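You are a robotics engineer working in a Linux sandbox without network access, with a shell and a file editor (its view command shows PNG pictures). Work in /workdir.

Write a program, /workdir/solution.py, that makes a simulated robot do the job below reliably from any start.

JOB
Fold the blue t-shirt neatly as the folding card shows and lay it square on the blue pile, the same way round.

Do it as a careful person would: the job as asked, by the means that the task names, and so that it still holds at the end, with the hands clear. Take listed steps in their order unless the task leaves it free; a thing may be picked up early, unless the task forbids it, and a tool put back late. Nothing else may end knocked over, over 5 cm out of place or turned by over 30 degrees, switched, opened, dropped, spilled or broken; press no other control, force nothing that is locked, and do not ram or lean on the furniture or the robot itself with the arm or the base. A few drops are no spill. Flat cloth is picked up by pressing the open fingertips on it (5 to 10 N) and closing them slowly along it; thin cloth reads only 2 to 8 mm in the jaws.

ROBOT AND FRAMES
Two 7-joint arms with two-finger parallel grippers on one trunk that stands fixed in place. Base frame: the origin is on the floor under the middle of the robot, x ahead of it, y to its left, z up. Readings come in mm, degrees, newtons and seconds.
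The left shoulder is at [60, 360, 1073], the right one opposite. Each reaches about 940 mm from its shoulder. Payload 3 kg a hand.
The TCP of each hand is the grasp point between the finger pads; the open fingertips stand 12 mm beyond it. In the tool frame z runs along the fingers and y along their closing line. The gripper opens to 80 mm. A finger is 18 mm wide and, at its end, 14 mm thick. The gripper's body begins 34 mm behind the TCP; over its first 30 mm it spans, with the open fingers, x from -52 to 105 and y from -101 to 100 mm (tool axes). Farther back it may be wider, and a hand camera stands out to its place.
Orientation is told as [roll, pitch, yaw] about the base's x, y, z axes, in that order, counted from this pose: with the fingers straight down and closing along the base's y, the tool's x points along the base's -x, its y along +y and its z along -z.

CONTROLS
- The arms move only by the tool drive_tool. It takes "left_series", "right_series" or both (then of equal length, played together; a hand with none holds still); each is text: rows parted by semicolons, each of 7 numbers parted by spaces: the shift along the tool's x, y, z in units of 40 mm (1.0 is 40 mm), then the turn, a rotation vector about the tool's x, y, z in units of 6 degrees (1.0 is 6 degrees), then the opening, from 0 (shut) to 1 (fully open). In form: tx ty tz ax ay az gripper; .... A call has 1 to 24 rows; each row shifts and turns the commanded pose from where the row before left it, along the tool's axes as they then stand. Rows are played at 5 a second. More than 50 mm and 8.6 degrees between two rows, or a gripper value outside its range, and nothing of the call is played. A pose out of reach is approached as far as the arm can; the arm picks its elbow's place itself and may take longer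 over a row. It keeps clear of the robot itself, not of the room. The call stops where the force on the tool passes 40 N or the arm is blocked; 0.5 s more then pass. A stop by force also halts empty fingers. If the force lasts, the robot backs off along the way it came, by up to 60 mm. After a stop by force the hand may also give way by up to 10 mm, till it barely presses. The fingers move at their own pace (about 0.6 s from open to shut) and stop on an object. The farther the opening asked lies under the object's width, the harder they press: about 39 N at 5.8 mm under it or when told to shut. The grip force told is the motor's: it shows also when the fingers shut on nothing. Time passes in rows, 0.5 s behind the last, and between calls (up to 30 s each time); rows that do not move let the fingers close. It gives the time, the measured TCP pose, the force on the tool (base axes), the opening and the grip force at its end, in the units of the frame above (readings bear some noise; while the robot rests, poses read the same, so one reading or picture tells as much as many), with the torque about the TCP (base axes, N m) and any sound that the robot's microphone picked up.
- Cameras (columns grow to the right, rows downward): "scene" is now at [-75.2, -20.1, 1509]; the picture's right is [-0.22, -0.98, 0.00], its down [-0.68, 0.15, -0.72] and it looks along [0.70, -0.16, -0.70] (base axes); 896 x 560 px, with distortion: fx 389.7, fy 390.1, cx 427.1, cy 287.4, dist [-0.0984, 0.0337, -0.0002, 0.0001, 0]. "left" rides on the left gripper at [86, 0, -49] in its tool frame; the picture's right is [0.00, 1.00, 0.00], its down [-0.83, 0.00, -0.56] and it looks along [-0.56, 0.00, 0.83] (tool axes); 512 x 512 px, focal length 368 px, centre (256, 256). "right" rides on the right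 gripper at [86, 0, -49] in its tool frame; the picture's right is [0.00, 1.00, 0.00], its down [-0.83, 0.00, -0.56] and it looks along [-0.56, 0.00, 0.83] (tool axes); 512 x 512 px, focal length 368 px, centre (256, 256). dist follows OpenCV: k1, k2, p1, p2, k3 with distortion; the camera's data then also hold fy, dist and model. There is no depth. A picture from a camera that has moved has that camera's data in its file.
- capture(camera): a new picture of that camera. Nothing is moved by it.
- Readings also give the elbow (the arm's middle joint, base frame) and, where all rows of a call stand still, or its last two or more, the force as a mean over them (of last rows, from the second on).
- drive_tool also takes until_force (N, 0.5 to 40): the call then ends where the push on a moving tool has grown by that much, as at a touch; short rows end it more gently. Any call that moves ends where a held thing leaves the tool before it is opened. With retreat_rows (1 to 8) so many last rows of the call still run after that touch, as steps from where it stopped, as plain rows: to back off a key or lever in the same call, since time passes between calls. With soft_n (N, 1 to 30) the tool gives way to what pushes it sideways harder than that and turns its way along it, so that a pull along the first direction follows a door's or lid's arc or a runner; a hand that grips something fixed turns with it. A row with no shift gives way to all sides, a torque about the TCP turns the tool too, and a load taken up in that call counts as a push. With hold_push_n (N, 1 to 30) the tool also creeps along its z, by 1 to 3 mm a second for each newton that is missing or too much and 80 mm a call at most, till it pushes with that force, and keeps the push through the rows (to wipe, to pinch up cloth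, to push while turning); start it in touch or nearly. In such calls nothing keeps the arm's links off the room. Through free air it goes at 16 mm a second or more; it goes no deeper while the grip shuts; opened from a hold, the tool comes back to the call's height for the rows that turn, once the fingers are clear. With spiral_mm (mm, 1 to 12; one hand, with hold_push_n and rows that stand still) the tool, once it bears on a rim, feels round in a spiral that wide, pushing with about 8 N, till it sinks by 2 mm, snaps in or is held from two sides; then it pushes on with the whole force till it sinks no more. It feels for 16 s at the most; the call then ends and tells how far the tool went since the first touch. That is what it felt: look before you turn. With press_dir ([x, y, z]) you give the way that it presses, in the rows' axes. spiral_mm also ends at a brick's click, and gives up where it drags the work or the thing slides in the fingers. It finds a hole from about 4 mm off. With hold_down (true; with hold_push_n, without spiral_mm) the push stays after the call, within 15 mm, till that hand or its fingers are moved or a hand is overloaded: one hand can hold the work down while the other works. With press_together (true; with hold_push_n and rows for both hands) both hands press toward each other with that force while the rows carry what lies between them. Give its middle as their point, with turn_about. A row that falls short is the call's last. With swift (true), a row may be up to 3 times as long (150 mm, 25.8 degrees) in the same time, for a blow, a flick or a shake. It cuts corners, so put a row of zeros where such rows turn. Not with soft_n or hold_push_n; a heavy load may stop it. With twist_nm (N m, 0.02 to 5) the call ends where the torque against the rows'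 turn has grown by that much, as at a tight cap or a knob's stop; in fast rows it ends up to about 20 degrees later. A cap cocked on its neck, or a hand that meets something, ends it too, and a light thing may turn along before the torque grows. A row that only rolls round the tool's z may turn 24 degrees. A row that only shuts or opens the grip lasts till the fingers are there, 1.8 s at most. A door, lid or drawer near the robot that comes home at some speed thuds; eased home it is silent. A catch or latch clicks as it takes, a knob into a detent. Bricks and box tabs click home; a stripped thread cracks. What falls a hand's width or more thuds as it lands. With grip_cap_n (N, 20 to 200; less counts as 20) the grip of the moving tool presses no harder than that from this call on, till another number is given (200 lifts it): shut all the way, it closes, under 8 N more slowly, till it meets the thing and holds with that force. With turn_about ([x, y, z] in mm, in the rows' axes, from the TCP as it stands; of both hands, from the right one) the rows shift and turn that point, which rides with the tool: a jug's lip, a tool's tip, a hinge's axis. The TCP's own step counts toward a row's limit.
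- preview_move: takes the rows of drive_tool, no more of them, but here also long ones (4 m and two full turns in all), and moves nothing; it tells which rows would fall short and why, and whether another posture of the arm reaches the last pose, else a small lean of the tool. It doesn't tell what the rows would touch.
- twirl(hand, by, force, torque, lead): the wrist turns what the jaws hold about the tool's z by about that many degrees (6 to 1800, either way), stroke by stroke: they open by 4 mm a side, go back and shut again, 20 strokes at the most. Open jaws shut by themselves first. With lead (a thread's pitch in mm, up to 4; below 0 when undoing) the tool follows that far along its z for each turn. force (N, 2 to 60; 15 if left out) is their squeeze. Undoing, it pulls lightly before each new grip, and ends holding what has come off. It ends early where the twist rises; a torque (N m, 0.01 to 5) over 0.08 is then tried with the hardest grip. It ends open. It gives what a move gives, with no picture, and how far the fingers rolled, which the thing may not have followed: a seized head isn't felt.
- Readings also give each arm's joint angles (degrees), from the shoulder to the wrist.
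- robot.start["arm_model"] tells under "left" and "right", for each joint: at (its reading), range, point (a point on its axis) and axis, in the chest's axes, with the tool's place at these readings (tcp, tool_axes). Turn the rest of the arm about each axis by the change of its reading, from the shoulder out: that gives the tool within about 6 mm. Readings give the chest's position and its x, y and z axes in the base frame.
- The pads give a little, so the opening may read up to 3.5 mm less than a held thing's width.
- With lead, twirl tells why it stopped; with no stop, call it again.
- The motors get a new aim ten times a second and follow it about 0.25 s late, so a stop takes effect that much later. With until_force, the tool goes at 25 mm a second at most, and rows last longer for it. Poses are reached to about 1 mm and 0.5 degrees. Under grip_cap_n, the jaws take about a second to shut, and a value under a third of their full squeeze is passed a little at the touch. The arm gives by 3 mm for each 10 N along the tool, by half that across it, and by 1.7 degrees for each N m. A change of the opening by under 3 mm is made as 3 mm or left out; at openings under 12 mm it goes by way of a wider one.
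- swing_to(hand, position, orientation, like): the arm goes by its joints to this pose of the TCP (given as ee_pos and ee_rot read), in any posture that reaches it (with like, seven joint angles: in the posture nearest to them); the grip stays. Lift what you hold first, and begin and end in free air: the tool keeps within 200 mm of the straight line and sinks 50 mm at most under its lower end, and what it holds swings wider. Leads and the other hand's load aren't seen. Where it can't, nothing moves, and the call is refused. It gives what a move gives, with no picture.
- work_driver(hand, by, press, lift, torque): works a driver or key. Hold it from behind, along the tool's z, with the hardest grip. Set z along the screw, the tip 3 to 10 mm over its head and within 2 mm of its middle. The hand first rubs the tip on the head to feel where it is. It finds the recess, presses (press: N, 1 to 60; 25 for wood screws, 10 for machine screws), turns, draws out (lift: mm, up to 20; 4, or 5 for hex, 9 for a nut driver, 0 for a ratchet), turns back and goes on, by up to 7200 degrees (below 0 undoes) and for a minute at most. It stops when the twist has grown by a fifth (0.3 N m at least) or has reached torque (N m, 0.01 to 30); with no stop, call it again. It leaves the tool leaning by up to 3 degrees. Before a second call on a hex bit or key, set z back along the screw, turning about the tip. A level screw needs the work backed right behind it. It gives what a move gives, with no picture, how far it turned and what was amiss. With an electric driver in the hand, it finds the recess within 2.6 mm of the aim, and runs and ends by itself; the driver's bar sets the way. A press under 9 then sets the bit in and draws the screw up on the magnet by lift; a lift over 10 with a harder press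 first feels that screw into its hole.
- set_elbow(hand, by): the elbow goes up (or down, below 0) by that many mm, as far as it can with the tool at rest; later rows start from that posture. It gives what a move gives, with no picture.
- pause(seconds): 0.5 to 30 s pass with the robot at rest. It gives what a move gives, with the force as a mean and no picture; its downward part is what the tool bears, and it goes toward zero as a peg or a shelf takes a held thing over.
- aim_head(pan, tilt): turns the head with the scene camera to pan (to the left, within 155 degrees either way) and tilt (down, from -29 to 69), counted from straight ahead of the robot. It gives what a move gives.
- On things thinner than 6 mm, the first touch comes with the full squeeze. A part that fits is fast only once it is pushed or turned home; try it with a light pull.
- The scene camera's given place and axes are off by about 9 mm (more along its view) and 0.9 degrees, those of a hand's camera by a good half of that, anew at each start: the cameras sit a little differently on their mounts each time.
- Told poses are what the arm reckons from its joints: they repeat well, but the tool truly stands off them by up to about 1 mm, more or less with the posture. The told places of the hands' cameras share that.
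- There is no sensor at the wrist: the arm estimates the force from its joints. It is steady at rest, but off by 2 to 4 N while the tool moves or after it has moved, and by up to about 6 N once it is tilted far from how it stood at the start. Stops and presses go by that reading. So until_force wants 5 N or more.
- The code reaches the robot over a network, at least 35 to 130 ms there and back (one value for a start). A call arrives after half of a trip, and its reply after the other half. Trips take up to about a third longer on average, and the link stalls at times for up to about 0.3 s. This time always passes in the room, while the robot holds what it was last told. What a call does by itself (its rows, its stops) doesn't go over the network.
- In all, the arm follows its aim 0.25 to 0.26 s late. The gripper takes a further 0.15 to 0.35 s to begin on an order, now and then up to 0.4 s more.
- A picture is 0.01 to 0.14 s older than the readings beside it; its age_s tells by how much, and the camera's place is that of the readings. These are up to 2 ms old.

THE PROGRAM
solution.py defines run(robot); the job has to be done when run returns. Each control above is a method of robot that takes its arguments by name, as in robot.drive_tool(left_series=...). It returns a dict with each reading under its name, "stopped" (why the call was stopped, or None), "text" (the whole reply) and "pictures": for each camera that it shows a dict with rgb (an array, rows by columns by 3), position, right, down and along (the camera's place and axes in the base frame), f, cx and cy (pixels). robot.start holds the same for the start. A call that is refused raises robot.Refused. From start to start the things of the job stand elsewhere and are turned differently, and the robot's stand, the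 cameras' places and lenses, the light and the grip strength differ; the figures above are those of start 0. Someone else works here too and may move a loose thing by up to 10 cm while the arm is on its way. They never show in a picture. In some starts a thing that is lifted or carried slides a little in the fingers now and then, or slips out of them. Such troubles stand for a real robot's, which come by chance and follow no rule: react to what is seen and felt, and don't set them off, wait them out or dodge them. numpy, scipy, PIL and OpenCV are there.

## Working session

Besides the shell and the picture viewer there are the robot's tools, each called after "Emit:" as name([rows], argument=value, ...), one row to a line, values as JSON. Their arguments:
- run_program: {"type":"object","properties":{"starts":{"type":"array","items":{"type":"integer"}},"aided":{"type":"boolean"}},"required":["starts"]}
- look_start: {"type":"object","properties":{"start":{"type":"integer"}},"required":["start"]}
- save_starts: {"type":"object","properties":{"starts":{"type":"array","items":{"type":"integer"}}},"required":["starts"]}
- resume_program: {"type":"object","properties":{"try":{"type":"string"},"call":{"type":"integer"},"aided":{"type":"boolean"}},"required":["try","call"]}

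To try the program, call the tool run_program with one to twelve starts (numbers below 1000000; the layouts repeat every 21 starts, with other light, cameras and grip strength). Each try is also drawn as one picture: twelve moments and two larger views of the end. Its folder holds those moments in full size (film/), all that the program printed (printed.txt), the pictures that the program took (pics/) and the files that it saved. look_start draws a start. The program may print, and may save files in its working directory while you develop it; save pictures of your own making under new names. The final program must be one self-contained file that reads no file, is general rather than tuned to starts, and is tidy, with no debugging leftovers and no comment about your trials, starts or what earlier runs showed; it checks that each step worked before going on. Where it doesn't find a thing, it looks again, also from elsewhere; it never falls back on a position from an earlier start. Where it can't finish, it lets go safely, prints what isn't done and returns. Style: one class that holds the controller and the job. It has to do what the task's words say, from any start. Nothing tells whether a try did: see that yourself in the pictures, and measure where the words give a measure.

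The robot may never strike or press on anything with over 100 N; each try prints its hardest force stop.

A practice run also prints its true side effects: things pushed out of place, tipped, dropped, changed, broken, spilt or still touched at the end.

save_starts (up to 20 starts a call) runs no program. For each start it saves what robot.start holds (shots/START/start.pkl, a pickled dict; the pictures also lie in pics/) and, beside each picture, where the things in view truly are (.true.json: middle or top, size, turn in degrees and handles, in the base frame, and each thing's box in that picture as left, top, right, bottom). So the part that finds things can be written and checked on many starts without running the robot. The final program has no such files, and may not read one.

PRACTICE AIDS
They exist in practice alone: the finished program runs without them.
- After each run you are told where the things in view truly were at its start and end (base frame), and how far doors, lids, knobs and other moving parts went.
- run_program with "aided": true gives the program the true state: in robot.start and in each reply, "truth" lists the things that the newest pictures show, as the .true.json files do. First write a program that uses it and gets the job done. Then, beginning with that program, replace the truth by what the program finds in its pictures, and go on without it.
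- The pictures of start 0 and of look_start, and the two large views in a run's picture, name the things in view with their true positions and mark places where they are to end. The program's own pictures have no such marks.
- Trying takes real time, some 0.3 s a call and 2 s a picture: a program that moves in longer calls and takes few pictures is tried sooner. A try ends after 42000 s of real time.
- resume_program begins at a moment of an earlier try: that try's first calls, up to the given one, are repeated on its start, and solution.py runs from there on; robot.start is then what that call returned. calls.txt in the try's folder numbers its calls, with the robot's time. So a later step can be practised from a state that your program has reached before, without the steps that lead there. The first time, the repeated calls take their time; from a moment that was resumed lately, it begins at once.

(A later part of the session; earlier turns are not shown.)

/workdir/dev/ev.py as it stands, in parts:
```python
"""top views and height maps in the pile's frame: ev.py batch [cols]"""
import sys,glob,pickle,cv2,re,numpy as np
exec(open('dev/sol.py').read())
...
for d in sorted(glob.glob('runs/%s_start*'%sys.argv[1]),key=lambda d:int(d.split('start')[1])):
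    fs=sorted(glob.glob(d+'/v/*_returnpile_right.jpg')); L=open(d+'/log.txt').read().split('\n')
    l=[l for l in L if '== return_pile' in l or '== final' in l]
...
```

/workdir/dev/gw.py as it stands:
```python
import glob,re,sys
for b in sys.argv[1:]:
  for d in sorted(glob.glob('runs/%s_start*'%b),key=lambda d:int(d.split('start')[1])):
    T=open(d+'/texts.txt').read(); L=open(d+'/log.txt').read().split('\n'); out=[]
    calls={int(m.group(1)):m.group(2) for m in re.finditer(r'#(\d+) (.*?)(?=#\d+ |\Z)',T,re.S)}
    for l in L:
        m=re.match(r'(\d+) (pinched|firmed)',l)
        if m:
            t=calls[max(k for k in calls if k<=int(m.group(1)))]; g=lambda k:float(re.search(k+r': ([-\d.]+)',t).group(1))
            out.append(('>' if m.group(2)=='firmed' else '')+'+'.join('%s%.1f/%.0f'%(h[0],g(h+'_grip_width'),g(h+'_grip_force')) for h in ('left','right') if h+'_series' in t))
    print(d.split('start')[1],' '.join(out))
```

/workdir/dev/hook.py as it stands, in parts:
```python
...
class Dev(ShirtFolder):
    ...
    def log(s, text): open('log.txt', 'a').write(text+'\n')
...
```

Emit:
run_program(starts=[72,73,74,75,76,77,78,79,80,81,82,83], aided=true)

```text
start 72: the program ran to its end; ended at 244 s after 149 calls; force stops 0; side effects: none; picture: runs/036_start72/film.png
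truly, at the start (base frame, mm): blue t-shirt middle [729.0, -205.0, 755.0], its own corners (two of the hem, then the upper outer ends) [[778.0, 71.0, 755.0], [750.0, 57.0, 742.0], [829.0, -88.0, 771.0], [599.0, -249.0, 751.0]], the middle of its top edge [765.0, -354.0, 747.0], 32% lying open
truly, at the end (base frame, mm): blue t-shirt middle [735.0, -738.0, 791.0], its own corners (two of the hem, then the upper outer ends) [[850.0, -678.0, 783.0], [877.0, -787.0, 786.0], [828.0, -746.0, 787.0], [845.0, -715.0, 788.0]], the middle of its top edge [915.0, -757.0, 781.0], 30% lying open; folded blue t-shirt middle [751.0, -744.0, 769.0], turned -89.0 degrees; folded blue t-shirt middle [756.0, -747.0, 749.0], turned -90.0 degrees

start 73: the program ran to its end; ended at 200 s after 129 calls; force stops 0; side effects: none; picture: runs/036_start73/film.png
truly, at the start (base frame, mm): blue t-shirt middle [760.0, -206.0, 755.0], its own corners (two of the hem, then the upper outer ends) [[842.0, 62.0, 755.0], [813.0, 52.0, 742.0], [874.0, -102.0, 771.0], [626.0, -234.0, 751.0]], the middle of its top edge [778.0, -358.0, 747.0], 32% lying open; folded blue t-shirt middle [710.0, -654.0, 769.0], turned -89.0 degrees; folded blue t-shirt middle [716.0, -662.0, 749.0], turned -91.0 degrees
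truly, at the end (base frame, mm): blue t-shirt middle [686.0, -654.0, 794.0], its own corners (two of the hem, then the upper outer ends) [[786.0, -583.0, 787.0], [830.0, -724.0, 784.0], [752.0, -630.0, 789.0], [763.0, -689.0, 797.0]], the middle of its top edge [875.0, -661.0, 781.0], 29% lying open; folded blue t-shirt middle [708.0, -652.0, 769.0], turned -90.0 degrees; folded blue t-shirt middle [714.0, -658.0, 749.0], turned -92.0 degrees

start 74: the program ran to its end; ended at 194 s after 133 calls; force stops 0; side effects: none; picture: runs/036_start74/film.png
truly, at the start (base frame, mm): blue t-shirt middle [711.0, -230.0, 755.0], its own corners (two of the hem, then the upper outer ends) [[756.0, 47.0, 755.0], [729.0, 33.0, 742.0], [809.0, -112.0, 771.0], [582.0, -276.0, 751.0]], the middle of its top edge [749.0, -378.0, 747.0], 32% lying open
truly, at the end (base frame, mm): blue t-shirt middle [737.0, -704.0, 793.0], its own corners (two of the hem, then the upper outer ends) [[862.0, -629.0, 788.0], [887.0, -747.0, 788.0], [829.0, -717.0, 787.0], [820.0, -691.0, 800.0]], the middle of its top edge [918.0, -700.0, 782.0], 29% lying open; folded blue t-shirt middle [758.0, -702.0, 769.0], turned -86.0 degrees; folded blue t-shirt middle [763.0, -701.0, 749.0], turned -87.0 degrees; folding card middle [1082.0, -703.0, 879.0], turned -83.0 degrees

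start 75: the program ran to its end; ended at 217 s after 143 calls; force stops 1, the hardest at 40 N; side effects: none; picture: runs/036_start75/film.png
truly, at the start (base frame, mm): blue t-shirt middle [719.0, -278.0, 755.0], its own corners (two of the hem, then the upper outer ends) [[798.0, -8.0, 755.0], [769.0, -19.0, 742.0], [831.0, -172.0, 771.0], [586.0, -307.0, 751.0]], the middle of its top edge [739.0, -429.0, 747.0], 32% lying open
truly, at the end (base frame, mm): blue t-shirt middle [704.0, -791.0, 793.0], its own corners (two of the hem, then the upper outer ends) [[839.0, -724.0, 786.0], [862.0, -843.0, 787.0], [808.0, -796.0, 791.0], [771.0, -810.0, 812.0]], the middle of its top edge [886.0, -788.0, 781.0], 27% lying open; folded blue t-shirt middle [723.0, -782.0, 769.0], turned -88.0 degrees; folded blue t-shirt middle [728.0, -784.0, 749.0], turned -90.0 degrees

start 76: the program ran to its end; ended at 231 s after 145 calls; force stops 1, the hardest at 40 N; side effects: none; picture: runs/036_start76/film.png
truly, at the start (base frame, mm): blue t-shirt middle [755.0, -174.0, 755.0], its own corners (two of the hem, then the upper outer ends) [[794.0, 104.0, 755.0], [767.0, 89.0, 742.0], [851.0, -54.0, 771.0], [627.0, -223.0, 751.0]], the middle of its top edge [796.0, -321.0, 747.0], 31% lying open
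truly, at the end (base frame, mm): blue t-shirt middle [751.0, -686.0, 795.0], its own corners (two of the hem, then the upper outer ends) [[882.0, -554.0, 786.0], [894.0, -744.0, 792.0], [854.0, -694.0, 787.0], [843.0, -668.0, 808.0]], the middle of its top edge [922.0, -701.0, 781.0], 28% lying open; folded blue t-shirt middle [768.0, -683.0, 769.0], turned -87.0 degrees; folded blue t-shirt middle [773.0, -684.0, 749.0], turned -89.0 degrees

start 77: the program ran to its end; ended at 199 s after 130 calls; force stops 0; side effects: none; picture: runs/036_start77/film.png
truly, at the start (base frame, mm): blue t-shirt middle [722.0, -174.0, 755.0], its own corners (two of the hem, then the upper outer ends) [[793.0, 97.0, 755.0], [764.0, 86.0, 742.0], [831.0, -66.0, 771.0], [589.0, -208.0, 751.0]], the middle of its top edge [746.0, -325.0, 747.0], 32% lying open
truly, at the end (base frame, mm): blue t-shirt middle [741.0, -645.0, 794.0], its own corners (two of the hem, then the upper outer ends) [[895.0, -560.0, 786.0], [877.0, -704.0, 784.0], [842.0, -658.0, 790.0], [826.0, -669.0, 808.0]], the middle of its top edge [913.0, -623.0, 781.0], 27% lying open; folded blue t-shirt middle [761.0, -655.0, 769.0], turned -89.0 degrees; folded blue t-shirt middle [767.0, -658.0, 749.0], turned -90.0 degrees

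start 78: the program ran to its end; ended at 199 s after 131 calls; force stops 0; side effects: none; picture: runs/036_start78/film.png
truly, at the start (base frame, mm): blue t-shirt middle [710.0, -250.0, 755.0], its own corners (two of the hem, then the upper outer ends) [[774.0, 23.0, 755.0], [746.0, 11.0, 742.0], [816.0, -139.0, 771.0], [578.0, -287.0, 751.0]], the middle of its top edge [738.0, -401.0, 747.0], 32% lying open
truly, at the end (base frame, mm): blue t-shirt middle [698.0, -714.0, 792.0], its own corners (two of the hem, then the upper outer ends) [[851.0, -632.0, 788.0], [867.0, -780.0, 785.0], [803.0, -714.0, 787.0], [767.0, -748.0, 803.0]], the middle of its top edge [866.0, -718.0, 781.0], 27% lying open; folded blue t-shirt middle [708.0, -709.0, 769.0], turned -90.0 degrees; folded blue t-shirt middle [715.0, -713.0, 749.0], turned -91.0 degrees

start 79: the program ran to its end; ended at 211 s after 147 calls; force stops 1, the hardest at 40 N; side effects: none; picture: runs/036_start79/film.png
truly, at the start (base frame, mm): blue t-shirt middle [762.0, -154.0, 755.0], its own corners (two of the hem, then the upper outer ends) [[792.0, 125.0, 755.0], [765.0, 109.0, 742.0], [854.0, -31.0, 771.0], [636.0, -207.0, 751.0]], the middle of its top edge [809.0, -300.0, 747.0], 32% lying open; folded blue t-shirt middle [764.0, -671.0, 769.0], turned -87.0 degrees; folded blue t-shirt middle [769.0, -676.0, 749.0], turned -89.0 degrees
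truly, at the end (base frame, mm): blue t-shirt middle [752.0, -668.0, 792.0], its own corners (two of the hem, then the upper outer ends) [[878.0, -591.0, 784.0], [904.0, -734.0, 785.0], [852.0, -704.0, 784.0], [842.0, -646.0, 790.0]], the middle of its top edge [936.0, -649.0, 781.0], 29% lying open; folded blue t-shirt middle [768.0, -668.0, 769.0], turned -86.0 degrees; folded blue t-shirt middle [773.0, -668.0, 749.0], turned -87.0 degrees

start 80: the program ran to its end; ended at 217 s after 141 calls; force stops 0; side effects: none; picture: runs/036_start80/film.png
truly, at the start (base frame, mm): blue t-shirt middle [734.0, -140.0, 755.0], its own corners (two of the hem, then the upper outer ends) [[799.0, 133.0, 755.0], [771.0, 121.0, 742.0], [841.0, -30.0, 771.0], [602.0, -177.0, 751.0]], the middle of its top edge [761.0, -291.0, 747.0], 32% lying open
truly, at the end (base frame, mm): blue t-shirt middle [782.0, -677.0, 791.0], its own corners (two of the hem, then the upper outer ends) [[902.0, -634.0, 784.0], [912.0, -771.0, 785.0], [867.0, -741.0, 785.0], [864.0, -684.0, 795.0]], the middle of its top edge [966.0, -720.0, 781.0], 31% lying open; folded blue t-shirt middle [799.0, -679.0, 769.0], turned -99.0 degrees; folded blue t-shirt middle [804.0, -688.0, 749.0], turned -101.0 degrees

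start 81: the program ran to its end; ended at 227 s after 145 calls; force stops 0; side effects: none; picture: runs/036_start81/film.png
truly, at the start (base frame, mm): blue t-shirt middle [682.0, -246.0, 755.0], its own corners (two of the hem, then the upper outer ends) [[780.0, 17.0, 755.0], [750.0, 8.0, 742.0], [801.0, -149.0, 771.0], [546.0, -266.0, 751.0]], the middle of its top edge [690.0, -399.0, 747.0], 32% lying open; folded blue t-shirt middle [751.0, -727.0, 769.0], turned -95.0 degrees; folded blue t-shirt middle [755.0, -741.0, 749.0], turned -97.0 degrees
truly, at the end (base frame, mm): blue t-shirt middle [739.0, -723.0, 791.0], its own corners (two of the hem, then the upper outer ends) [[882.0, -637.0, 789.0], [895.0, -807.0, 786.0], [850.0, -751.0, 784.0], [799.0, -721.0, 800.0]], the middle of its top edge [910.0, -744.0, 781.0], 28% lying open; folded blue t-shirt middle [756.0, -727.0, 769.0], turned -95.0 degrees; folded blue t-shirt middle [761.0, -738.0, 749.0], turned -97.0 degrees

start 82: the program ran to its end; ended at 197 s after 131 calls; force stops 0; side effects: none; picture: runs/036_start82/film.png
truly, at the start (base frame, mm): blue t-shirt middle [765.0, -148.0, 755.0], its own corners (two of the hem, then the upper outer ends) [[811.0, 129.0, 755.0], [783.0, 114.0, 742.0], [863.0, -30.0, 771.0], [636.0, -194.0, 751.0]], the middle of its top edge [802.0, -296.0, 747.0], 31% lying open
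truly, at the end (base frame, mm): blue t-shirt middle [746.0, -699.0, 794.0], its own corners (two of the hem, then the upper outer ends) [[891.0, -654.0, 783.0], [906.0, -741.0, 784.0], [855.0, -727.0, 792.0], [835.0, -718.0, 804.0]], the middle of its top edge [915.0, -672.0, 781.0], 26% lying open; folded blue t-shirt middle [768.0, -701.0, 769.0], turned -87.0 degrees; folded blue t-shirt middle [773.0, -701.0, 749.0], turned -88.0 degrees; folding card middle [1079.0, -675.0, 879.0], turned -89.0 degrees

start 83: the program ran to its end; ended at 205 s after 130 calls; force stops 0; side effects: none; picture: runs/036_start83/film.png
truly, at the start (base frame, mm): blue t-shirt middle [678.0, -240.0, 755.0], its own corners (two of the hem, then the upper outer ends) [[778.0, 22.0, 755.0], [748.0, 14.0, 742.0], [798.0, -144.0, 771.0], [543.0, -259.0, 751.0]], the middle of its top edge [686.0, -393.0, 747.0], 32% lying open
truly, at the end (base frame, mm): blue t-shirt middle [693.0, -700.0, 794.0], its own corners (two of the hem, then the upper outer ends) [[843.0, -626.0, 785.0], [843.0, -715.0, 785.0], [796.0, -691.0, 794.0], [770.0, -706.0, 809.0]], the middle of its top edge [861.0, -690.0, 783.0], 27% lying open; folded blue t-shirt middle [712.0, -703.0, 769.0], turned -89.0 degrees; folded blue t-shirt middle [718.0, -705.0, 749.0], turned -90.0 degrees; folding card middle [1019.0, -729.0, 879.0], turned -91.0 degrees
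```

```bash
cd /workdir; python dev/gw.py 036; grep -H "STOP\|SHORT\|FAILED\|Failed" runs/036_start*/log.txt | cut -c1-200; cat runs/036_start*/printed.txt | head; python dev/ev.py 036; for d in runs/036_start*; do echo -n "${d: -2} "; grep "== final\|patted" $d/log.txt | grep -o "top[0-9]*" | tr '\n' ' '; echo; done
```

```text
72 l4.0/7+r2.0/37 >l3.6/19+r2.2/19 l4.0/37+r3.6/37 >l4.4/20+r4.0/20 r7.6/10 >r6.0/26 r7.0/21 >r7.0/21 l7.2/16 >l6.2/29 r7.2/30 >r7.0/30 l7.6/28 >l7.2/26
73 l2.9/7+r2.6/7 >l2.4/16+r2.4/17 l3.8/30+r3.6/30 >l4.1/19+r3.8/19 r8.9/10 >r7.7/18 l6.5/24 >l6.5/24 r7.9/21 >r7.7/20 l10.6/27 >l11.0/20
74 l3.4/32+r2.7/7 >l3.4/19+r2.4/18 l4.4/32+r3.4/32 >l4.8/20+r3.7/20 r6.5/27 >r6.5/27 l7.5/30 >l7.8/21 r8.8/12 >r7.5/18 l7.5/26 >l7.1/26
75 l2.6/4+r2.6/5 >l2.2/19+r2.3/18 l4.1/31+r3.7/31 >l4.3/19+r4.0/19 r7.0/13 >r6.2/20 l7.7/28 >l8.2/20 r7.2/25 >r6.7/24 l8.5/14 >l7.9/17
76 l3.2/42+r2.7/5 >l3.4/22+r2.3/21 l3.6/42+r3.4/43 >l4.0/23+r3.8/23 r7.9/8 >r5.9/22 r6.8/28 >r6.8/28 l7.6/16 >l6.7/22 r7.0/35 >r6.8/34 l8.3/20 >l7.9/18
77 l4.0/9+r2.6/6 >l3.6/20+r2.3/20 l4.0/36+r3.9/36 >l4.2/23+r4.1/22 r8.5/10 >r6.7/20 l7.6/18 >l7.5/18 r7.2/29 >r7.0/29 l8.5/27 >l8.2/21
78 l2.2/38+r2.2/38 >l2.2/20+r2.4/20 l3.8/38+r3.2/38 >l4.1/20+r3.5/20 r7.0/15 >r6.2/20 l5.7/38 >l6.2/21 r7.0/30 >r6.5/28 l6.5/38 >l7.0/21
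79 l3.2/30+r2.9/4 >l3.5/18+r2.2/18 l4.5/30+r3.8/30 >l4.8/20+r4.2/18 r6.1/24 >r6.1/19 r6.4/22 >r6.1/22 l7.7/29 >l8.0/20 r8.6/12 >r7.4/17 l7.7/25 >l7.7/18
80 l3.4/23+r2.6/6 >l3.4/23+r2.3/23 l7.0/23+r3.6/23 >l6.8/22+r3.6/23 r8.1/12 >r6.5/20 l8.6/9 >l7.0/19 r7.8/20 >r7.5/19 l7.8/19 >l7.8/18
81 l2.4/33+r2.8/5 >l2.4/20+r2.2/19 l3.6/33+r3.6/33 >l4.0/20+r3.8/20 r8.4/11 >r7.6/22 l8.6/11 >l7.6/20 r8.4/20 >r8.0/19 l8.8/10 >l7.6/20
82 l2.7/39+r2.1/39 >l2.7/20+r2.4/20 l4.5/39+r2.7/39 >l5.1/21+r3.0/21 r8.7/17 >r8.1/26 l8.1/38 >l8.7/22 r7.8/35 >r8.1/21 l7.8/35 >l8.4/22
83 l2.0/29+r2.8/8 >l2.2/18+r2.5/17 l3.9/29+r3.9/30 >l4.2/18+r4.2/18 r8.1/12 >r7.0/19 l7.3/10 >l6.4/18 r8.7/28 >r8.7/17 l8.4/10 >l7.3/17
runs/036_start72/log.txt:   STOP call 105 drive_tool stopped in row 3 (right hand): the held thing left the tool; the commanded pose is now the measured one
runs/036_start73/log.txt:   SHORT call 127 {'right': ([603.0, -650.0, 978.0], [646.0, -525.0, 1022.0])} Noneright hand out of reach, approached as far as the arm can: row 5 (row 5: joint 2, 7 at its e
runs/036_start73/log.txt:   SHORT call 128 {'right': ([603.0, -650.0, 978.0], [644.0, -525.0, 1022.0])} Noneright hand out of reach, approached as far as the arm can: row 1 (row 1: joint 2, 7 at its e
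runs/036_start74/log.txt:   SHORT call 132 {'right': ([652.0, -715.0, 978.0], [695.0, -582.0, 1020.0])} Noneright hand out of reach, approached as far as the arm can: row 4 (row 4: joint 2, 7 at its e
runs/036_start75/log.txt:   STOP call 88 drive_tool stopped in row 7 (right hand): the force on the tool passed its limit at 40 N (the readings are from after the stop); the commanded pose is now the 
runs/036_start75/log.txt:   SHORT call 141 {'right': ([616.0, -791.0, 979.0], [656.0, -670.0, 1021.0])} Noneright hand out of reach, approached as far as the arm can: row 5 (row 5: joint 2, 7 at its e
runs/036_start75/log.txt:   SHORT call 142 {'right': ([616.0, -791.0, 979.0], [655.0, -670.0, 1020.0])} Noneright hand out of reach, approached as far as the arm can: row 1 (row 1: joint 2, 7 at its e
runs/036_start76/log.txt:   STOP call 126 drive_tool stopped in row 9 (right hand): the force on the tool passed its limit at 40 N (the readings are from after the stop); the commanded pose is now the
runs/036_start76/log.txt:   SHORT call 126 {'right': ([750.0, -534.0, 755.0], [676.0, -242.0, 755.0])} stopped in row 9 (right hand): the force on the tool passed its limit at 40 N (the readings are f
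runs/036_start76/log.txt:   SHORT call 143 {'right': ([660.0, -699.0, 980.0], [704.0, -565.0, 1025.0])} Noneright hand out of reach, approached as far as the arm can: row 5 (row 5: joint 2, 7 at its e
runs/036_start76/log.txt:   SHORT call 144 {'right': ([660.0, -699.0, 980.0], [702.0, -565.0, 1024.0])} Noneright hand out of reach, approached as far as the arm can: row 1 (row 1: joint 2, 7 at its e
runs/036_start77/log.txt:   SHORT call 129 {'right': ([652.0, -652.0, 978.0], [699.0, -515.0, 1024.0])} Noneright hand out of reach, approached as far as the arm can: row 4 (row 4: joint 2, 7 at its e
runs/036_start77/log.txt:   SHORT call 130 {'right': ([652.0, -652.0, 978.0], [697.0, -516.0, 1024.0])} Noneright hand out of reach, approached as far as the arm can: row 1 (row 1: joint 2, 7 at its e
runs/036_start77/log.txt:    raise self.Failed(f"a move was cut short ({self.state['stopped'] or 'out of reach'})")
runs/036_start77/log.txt:<run_path>.ShirtFolder.Failed: a move was cut short (out of reach)
runs/036_start78/log.txt:   STOP call 103 drive_tool stopped in row 3 (left hand): the held thing left the tool; the commanded pose is now the measured one
runs/036_start78/log.txt:   SHORT call 129 {'right': ([606.0, -723.0, 977.0], [647.0, -600.0, 1018.0])} Noneright hand out of reach, approached as far as the arm can: row 5 (row 5: joint 2, 7 at its e
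runs/036_start78/log.txt:   SHORT call 130 {'right': ([606.0, -723.0, 977.0], [645.0, -602.0, 1018.0])} Noneright hand out of reach, approached as far as the arm can: row 1 (row 1: joint 2, 7 at its e
runs/036_start79/log.txt:   STOP call 67 drive_tool stopped in row 3 (right hand): the held thing left the tool; the commanded pose is now the measured one
runs/036_start79/log.txt:   STOP call 92 drive_tool stopped in row 5 (right hand): the force on the tool passed its limit at 40 N (the readings are from after the stop); the commanded pose is now the 
runs/036_start79/log.txt:   SHORT call 145 {'right': ([667.0, -677.0, 977.0], [713.0, -538.0, 1024.0])} Noneright hand out of reach, approached as far as the arm can: row 4 (row 4: joint 2, 7 at its e
runs/036_start79/log.txt:   SHORT call 146 {'right': ([667.0, -677.0, 977.0], [712.0, -539.0, 1023.0])} Noneright hand out of reach, approached as far as the arm can: row 1 (row 1: joint 2, 7 at its e
runs/036_start80/log.txt:   STOP call 103 drive_tool stopped in row 3 (left hand): the held thing left the tool; the commanded pose is now the measured one
runs/036_start81/log.txt:   STOP call 101 drive_tool stopped in row 3 (right hand): the held thing left the tool; the commanded pose is now the measured one
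runs/036_start82/log.txt:   SHORT call 129 {'right': ([658.0, -708.0, 978.0], [703.0, -575.0, 1021.0])} Noneright hand out of reach, approached as far as the arm can: row 5 (row 5: joint 2, 7 at its e
runs/036_start82/log.txt:   SHORT call 130 {'right': ([658.0, -708.0, 978.0], [701.0, -575.0, 1021.0])} Noneright hand out of reach, approached as far as the arm can: row 1 (row 1: joint 2, 7 at its e
runs/036_start83/log.txt:   SHORT call 129 {'right': ([603.0, -715.0, 978.0], [641.0, -593.0, 1018.0])} Noneright hand out of reach, approached as far as the arm can: row 5 (row 5: joint 2, 7 at its e
runs/036_start83/log.txt:   SHORT call 130 {'right': ([603.0, -715.0, 978.0], [640.0, -594.0, 1018.0])} Noneright hand out of reach, approached as far as the arm can: row 1 (row 1: joint 2, 7 at its e
runs/036_start83/log.txt:    raise self.Failed(f"a move was cut short ({self.state['stopped'] or 'out of reach'})")
runs/036_start83/log.txt:<run_path>.ShirtFolder.Failed: a move was cut short (out of reach)
72   1 0 10 10              med 26 p99 54 top 36 up 10 | near -187/-188 neck 164,-15 | left 146/156 right 140/146
73   1 8 10 10              med 25 p99 55 top 45 up 20 | near -187/-189 neck 167, -9 | left 145/151 right 138/143
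74   1 16 10 10             med 24 p99 46 top 41 up 18 | near -189/-191 neck 160, -9 | left 134/148 right 140/146
75   1 0 15 15              med 25 p99 55 top 41 up 16 | near -188/-194 neck 163,-12 | left 127/140 right 136/143
76   1 8 15 15              med 26 p99 49 top 43 up 16 | near -186/-192 neck 153,-26 | left 136/141 right 141/155
77   1 16 15 15             med 24 p99 55 top 41 up 18 | near -190/-193 neck 153, 29 | left 148/151 right 130/133
78   1 0 10 10              med 18 p99 48 top 43 up 26 | near -176/-180 neck 158, -9 | left 128/139 right 143/153
79   1 8 10 10              med 16 p99 43 top 37 up 21 | near -185/-189 neck 169,  7 | left 140/152 right 136/146
80   1 16 10 10             med 24 p99 38 top 41 up 18 | near -187/-188 neck 171,-13 | left 141/148 right 144/151
81   1 0 15 15              med 18 p99 55 top 42 up 24 | near -184/-192 neck 155, -4 | left 144/154 right 135/143
82   1 8 15 15              med 28 p99 55 top 45 up 17 | near -190/-193 neck 148, 21 | left 135/143 right 133/139
83   1 16 15 15             med 20 p99 49 top 43 up 22 | near -188/-194 neck 149, 10 | left 138/147 right 133/138
72 top815 top815 top816 top816 top813 top813 top813 top813 
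73 top824 
74 top820 
75 top820 
76 top822 
77 top820 
78 top822 
79 top816 
80 top820 top816 top816 top816 top814 top814 top814 top814 
81 top821 top820 top820 top820 top820 top818 top817 top817 
82 top824 
83 top822 
```

View /workdir/pics/a.jpg

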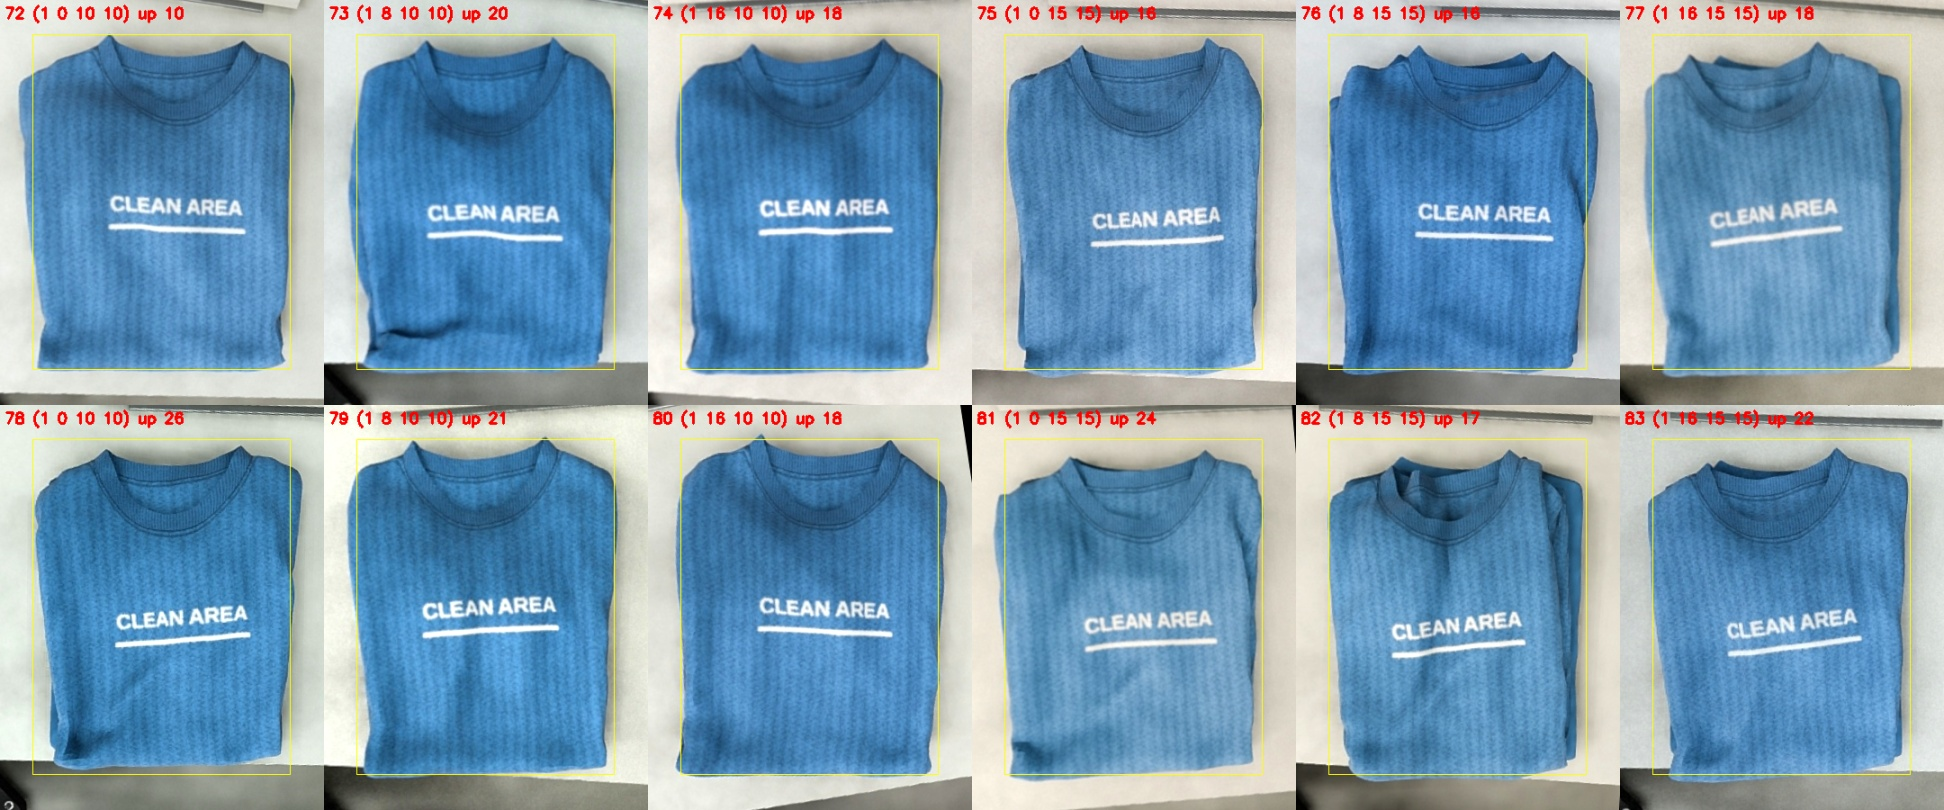

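View /workdir/pics/b.jpg

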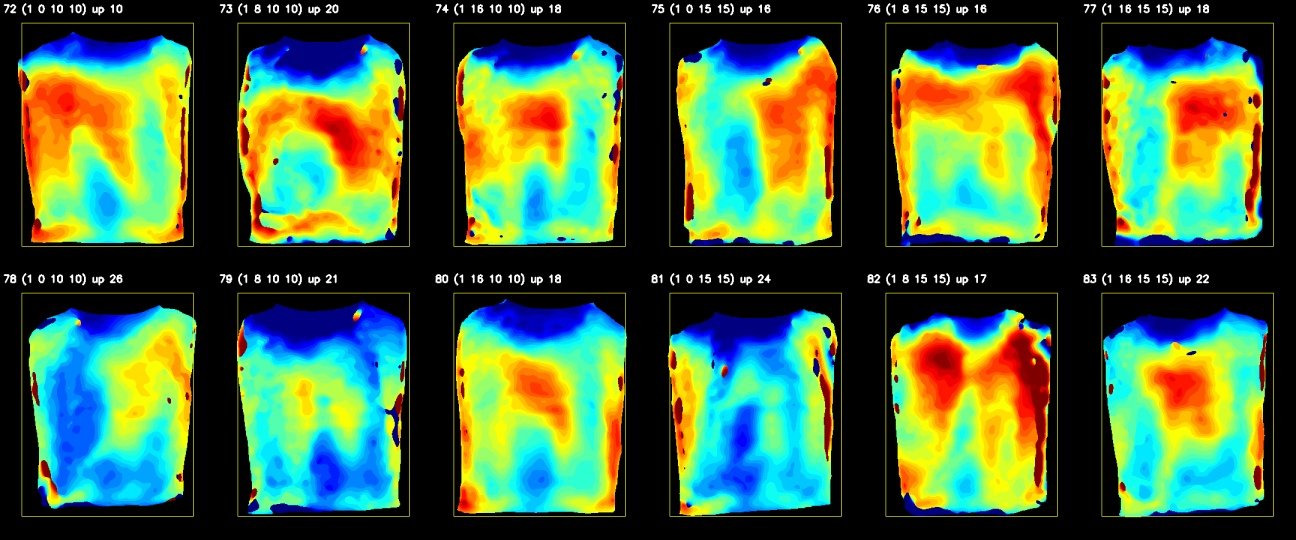

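```bash
cd /workdir; cp pics/b.jpg pics/c.jpg; cp pics/a.jpg pics/d.jpg; sed -i "s#glob.glob(d+'/v/\*_returnpile_right.jpg')#glob.glob(d+'/v/*_%s_right.jpg'%os.environ.get('TAG','returnpile'))#; s/^import sys,glob/import os,sys,glob/" dev/ev.py; TAG=pat python dev/ev.py 036 | grep -v unfin; python - <<'E'
import cv2,numpy as np
b=cv2.imread('pics/b.jpg'); c=cv2.imread('pics/c.jpg'); a=cv2.imread('pics/a.jpg'); w=216;h=270
before=np.hstack([c[:h,:w],c[h:,2*w:3*w],c[h:,3*w:4*w]]); im=np.vstack([before,b[:h,:3*w]]); im=cv2.resize(im,None,fx=1.3,fy=1.3)
t=a[:405,:972]; t=np.vstack([t,np.zeros((im.shape[0]-405,972,3),np.uint8)]); cv2.imwrite('pics/b.jpg',np.hstack([im,t]))
E
```

```text
72   1 0 10 10              med 25 p99 55 top 36 up 11 | near -186/-188 neck 164,-15 | left 148/156 right 140/147
80   1 16 10 10             med 19 p99 32 top 41 up 22 | near -185/-187 neck 171,-13 | left 142/149 right 146/152
81   1 0 15 15              med 24 p99 54 top 42 up 18 | near -184/-188 neck 155, -4 | left 146/157 right 135/143
```

View /workdir/pics/b.jpg

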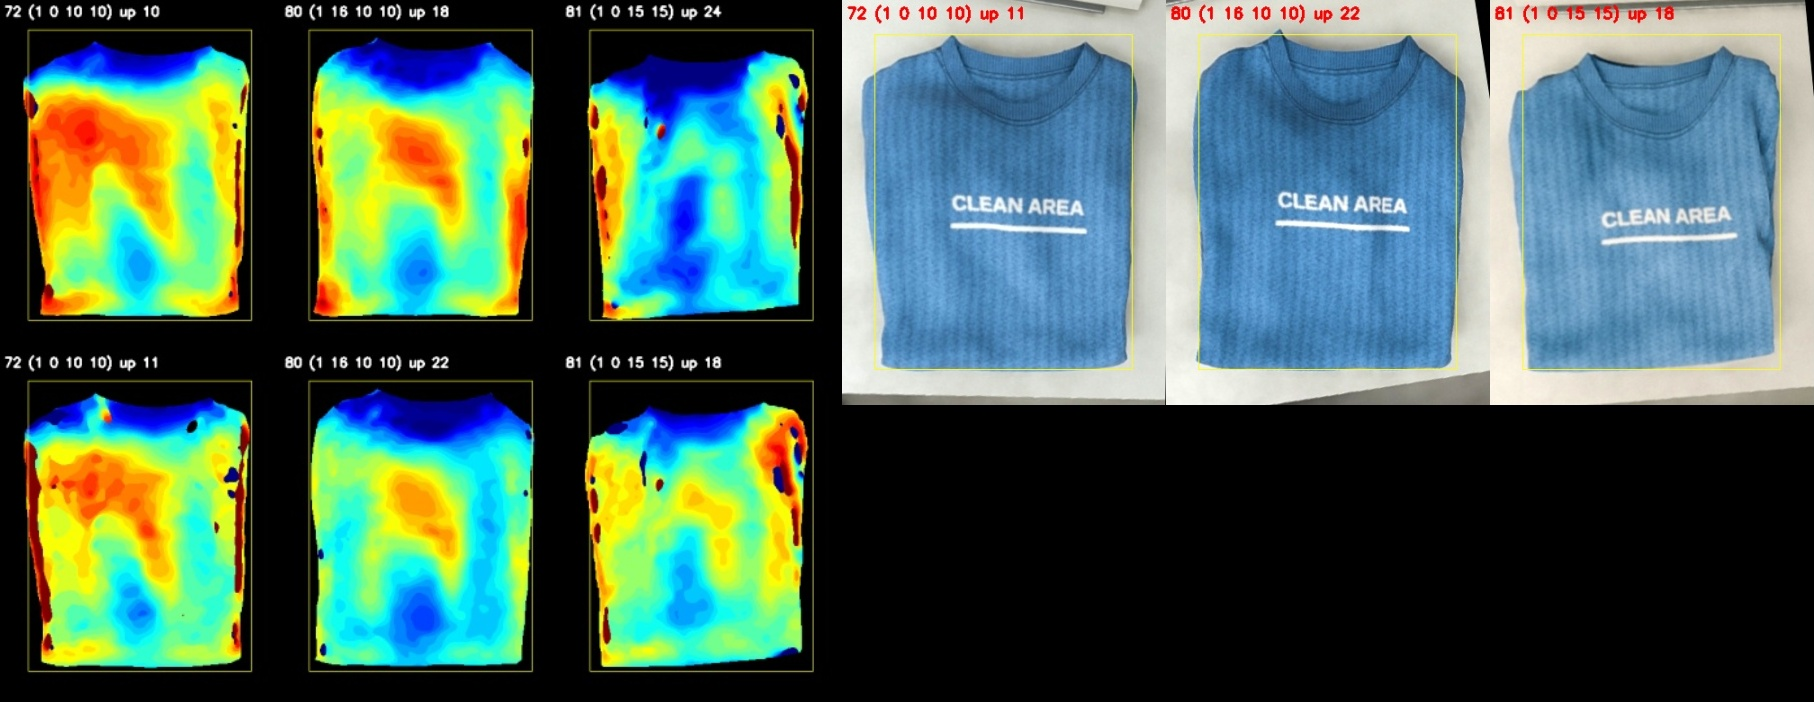

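```bash
cd /workdir; for d in runs/03[0-46]_start*; do n=$(grep -c " dragged t" $d/log.txt); if [ $n -gt 1 ]; then echo "== $d"; grep " dragged t\|40 N" $d/log.txt | sed 's/ own.*top[0-9]*//; s/ J\[[^ ]*//; s/L\[[^ ]* w[0-9.]* //; s/folding card.*//; s/folded blue //g' | cut -c1-130; grep -A1 "== fetch_pile" $d/log.txt | tail -1 | cut -c1-60; fi; done; python - <<'E'
import re,glob,json,numpy as np
# pile home (as found) per layout over all runs: outliers would show a moved pile
H={}
for d in glob.glob('/workdir/runs/03[0-46]_start*'):
    L=open(d+'/log.txt').read().split('\n')
    for i,l in enumerate(L):
        if '== fetch_pile t' in l:
            m=re.search(r'\[ *([-\d.]+), *([-\d.]+) *\]\), ([-\d.]+)',L[i+1]); H.setdefault(int(d.split('start')[1])%21,[]).append([round(float(v)) for v in m.groups()])
for k in sorted(H): print(k,H[k])
E
```

```text
== runs/030_start16
   STOP call 80 drive_tool stopped in row 5 (right hand): the force on the tool passed its limit at 40 N (the readings are from af
80 dragged t109.0 R[755,-642,789] w79.7 F[-2,-2,1] [762,-652,768]/-87.0 [768,-660,749]/-90.0 
89 dragged t120.6 R[670,-239,787] w79.4 F[-2,-10,15] [672,-238,767]/-75.0 [677,-244,749]/-78.0 @06:01
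   found ((([ 760.8, -671.2]), 3.1798300743103027, 352.06821
== runs/030_start17
80 dragged t123.2 R[672,-238,788] w79.5 F[1,-5,13] [698,-260,767]/-78.0 [703,-262,749]/-81.0 @06:03
89 dragged t133.6 R[674,-246,788] w79.5 F[3,-2,12] [678,-241,768]/-75.0 [683,-247,749]/-78.0 @06:04
   found ((([ 793.4, -681.3]), -8.686347961425781, 347.78403
== runs/032_start47
86 dragged t131.4 R[621,-238,788] w79.3 F[-1,-7,13] [630,-255,767]/-79.0 [635,-256,749]/-82.0 @08:29
95 dragged t141.5 R[622,-246,788] w79.3 F[2,-5,12] [628,-249,767]/-77.0 [633,-252,749]/-80.0 @08:29
   found ((([ 707.2, -707.9]), 1.7098139524459839, 352.70856
== runs/034_start62
   STOP call 95 drive_tool stopped in row 5 (right hand): the force on the tool passed its limit at 40 N (the readings are from af
95 dragged t144.1 R[703,-666,789] w79.6 F[-1,0,3] [708,-676,768]/-90.0 [714,-685,749]/-93.0 
   STOP call 103 drive_tool stopped in row 2 (right hand): the force on the tool passed its limit at 40 N (the readings are from a
104 dragged t156.8 R[623,-240,787] w79.3 F[1,-8,16] [622,-236,767]/-70.0 [626,-246,749]/-73.0 @11:26
   found ((([ 709.3, -707.9]), 0.9022212624549866, 357.64856
== runs/034_start63
   STOP call 84 drive_tool stopped in row 5 (right hand): the force on the tool passed its limit at 40 N (the readings are from af
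84 dragged t117.3 R[758,-675,789] w79.9 F[0,0,5] [766,-687,768]/-87.0 [771,-692,749]/-89.0 
93 dragged t129.8 R[674,-239,787] w79.2 F[1,-5,12] [676,-236,767]/-71.0 [681,-246,749]/-73.0 @10:57
   found ((([ 763.4, -705.8]), 3.1798300743103027, 351.18069
== runs/034_start64
91 dragged t143.4 R[669,-239,787] w79.2 F[2,-5,14] [682,-249,767]/-70.0 [703,-291,749]/-75.0 @11:31
104 dragged t157.0 R[672,-246,788] w79.2 F[2,-1,12] [669,-222,767]/-70.0 [690,-264,749]/-74.0 @11:32
   found ((([ 768.7, -669.2]), -1.4814605712890625, 353.5972
== runs/034_start65
85 dragged t124.7 R[620,-238,788] w79.4 F[-1,-8,14] [630,-254,767]/-78.0 [636,-256,749]/-81.0 @10:54
94 dragged t135.0 R[622,-246,788] w79.4 F[0,-4,13] [625,-248,767]/-77.0 [631,-251,749]/-80.0 @10:55
   found ((([ 709.3, -718.9]), 1.1123995780944824, 351.82688
== runs/036_start75
   STOP call 88 drive_tool stopped in row 7 (right hand): the force on the tool passed its limit at 40 N (the readings are from af
88 dragged t130.8 R[709,-725,788] w80.0 F[0,2,6] [712,-739,768]/-91.0 [718,-750,749]/-94.0 
98 dragged t145.9 R[621,-237,788] w79.3 F[3,-6,14] [623,-230,767]/-71.0 [628,-240,749]/-74.0 @15:37
   found ((([ 717.1, -785.1]), 1.1573330163955688, 354.27114
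== runs/036_start79
   STOP call 92 drive_tool stopped in row 5 (right hand): the force on the tool passed its limit at 40 N (the readings are from af
92 dragged t125.8 R[758,-658,788] w79.7 F[-3,2,1] [764,-664,768]/-86.0 [769,-668,749]/-89.0 
102 dragged t140.9 R[674,-239,787] w79.0 F[2,-7,14] [681,-242,767]/-70.0 [685,-252,749]/-72.0 @15:38
   found ((([ 761.2, -672.5]), 3.4238712787628174, 352.48081
0 [[763, -706, 5], [763, -706, 3], [675, -251, 15]]
1 [[769, -669, -1], [768, -674, 0], [769, -672, 0]]
2 [[709, -719, 1], [708, -720, 1], [708, -718, 1]]
3 [[777, -674, 0], [780, -672, 0], [776, -674, 1]]
4 [[765, -698, 4], [765, -699, 4], [764, -699, 4]]
5 [[628, -251, 18], [707, -708, 2], [706, -707, 1]]
6 [[764, -656, -3], [764, -660, -2]]
7 [[711, -702, 1], [713, -701, 0]]
8 [[757, -658, 1], [757, -658, 1]]
9 [[749, -747, 1], [746, -747, 1]]
10 [[706, -655, 1], [708, -658, 1]]
11 [[751, -704, 4], [748, -706, 3]]
12 [[719, -785, 2], [717, -785, 1], [627, -248, 15]]
13 [[756, -684, 2], [756, -687, 3], [756, -689, 2]]
14 [[675, -248, 18], [756, -656, 1], [680, -252, 13]]
15 [[713, -710, 0], [707, -708, 1], [706, -708, 1]]
16 [[761, -671, 3], [761, -672, 3]]
17 [[796, -682, -9], [796, -680, -9], [793, -681, -9]]
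18 [[749, -731, -5], [748, -728, -5], [750, -730, -5], [749, -734, -5]]
19 [[768, -700, 4], [769, -700, 4], [771, -705, 3], [770, -701, 4]]
20 [[708, -710, 2], [705, -706, 1], [707, -708, 1], [709, -708, 1]]
```

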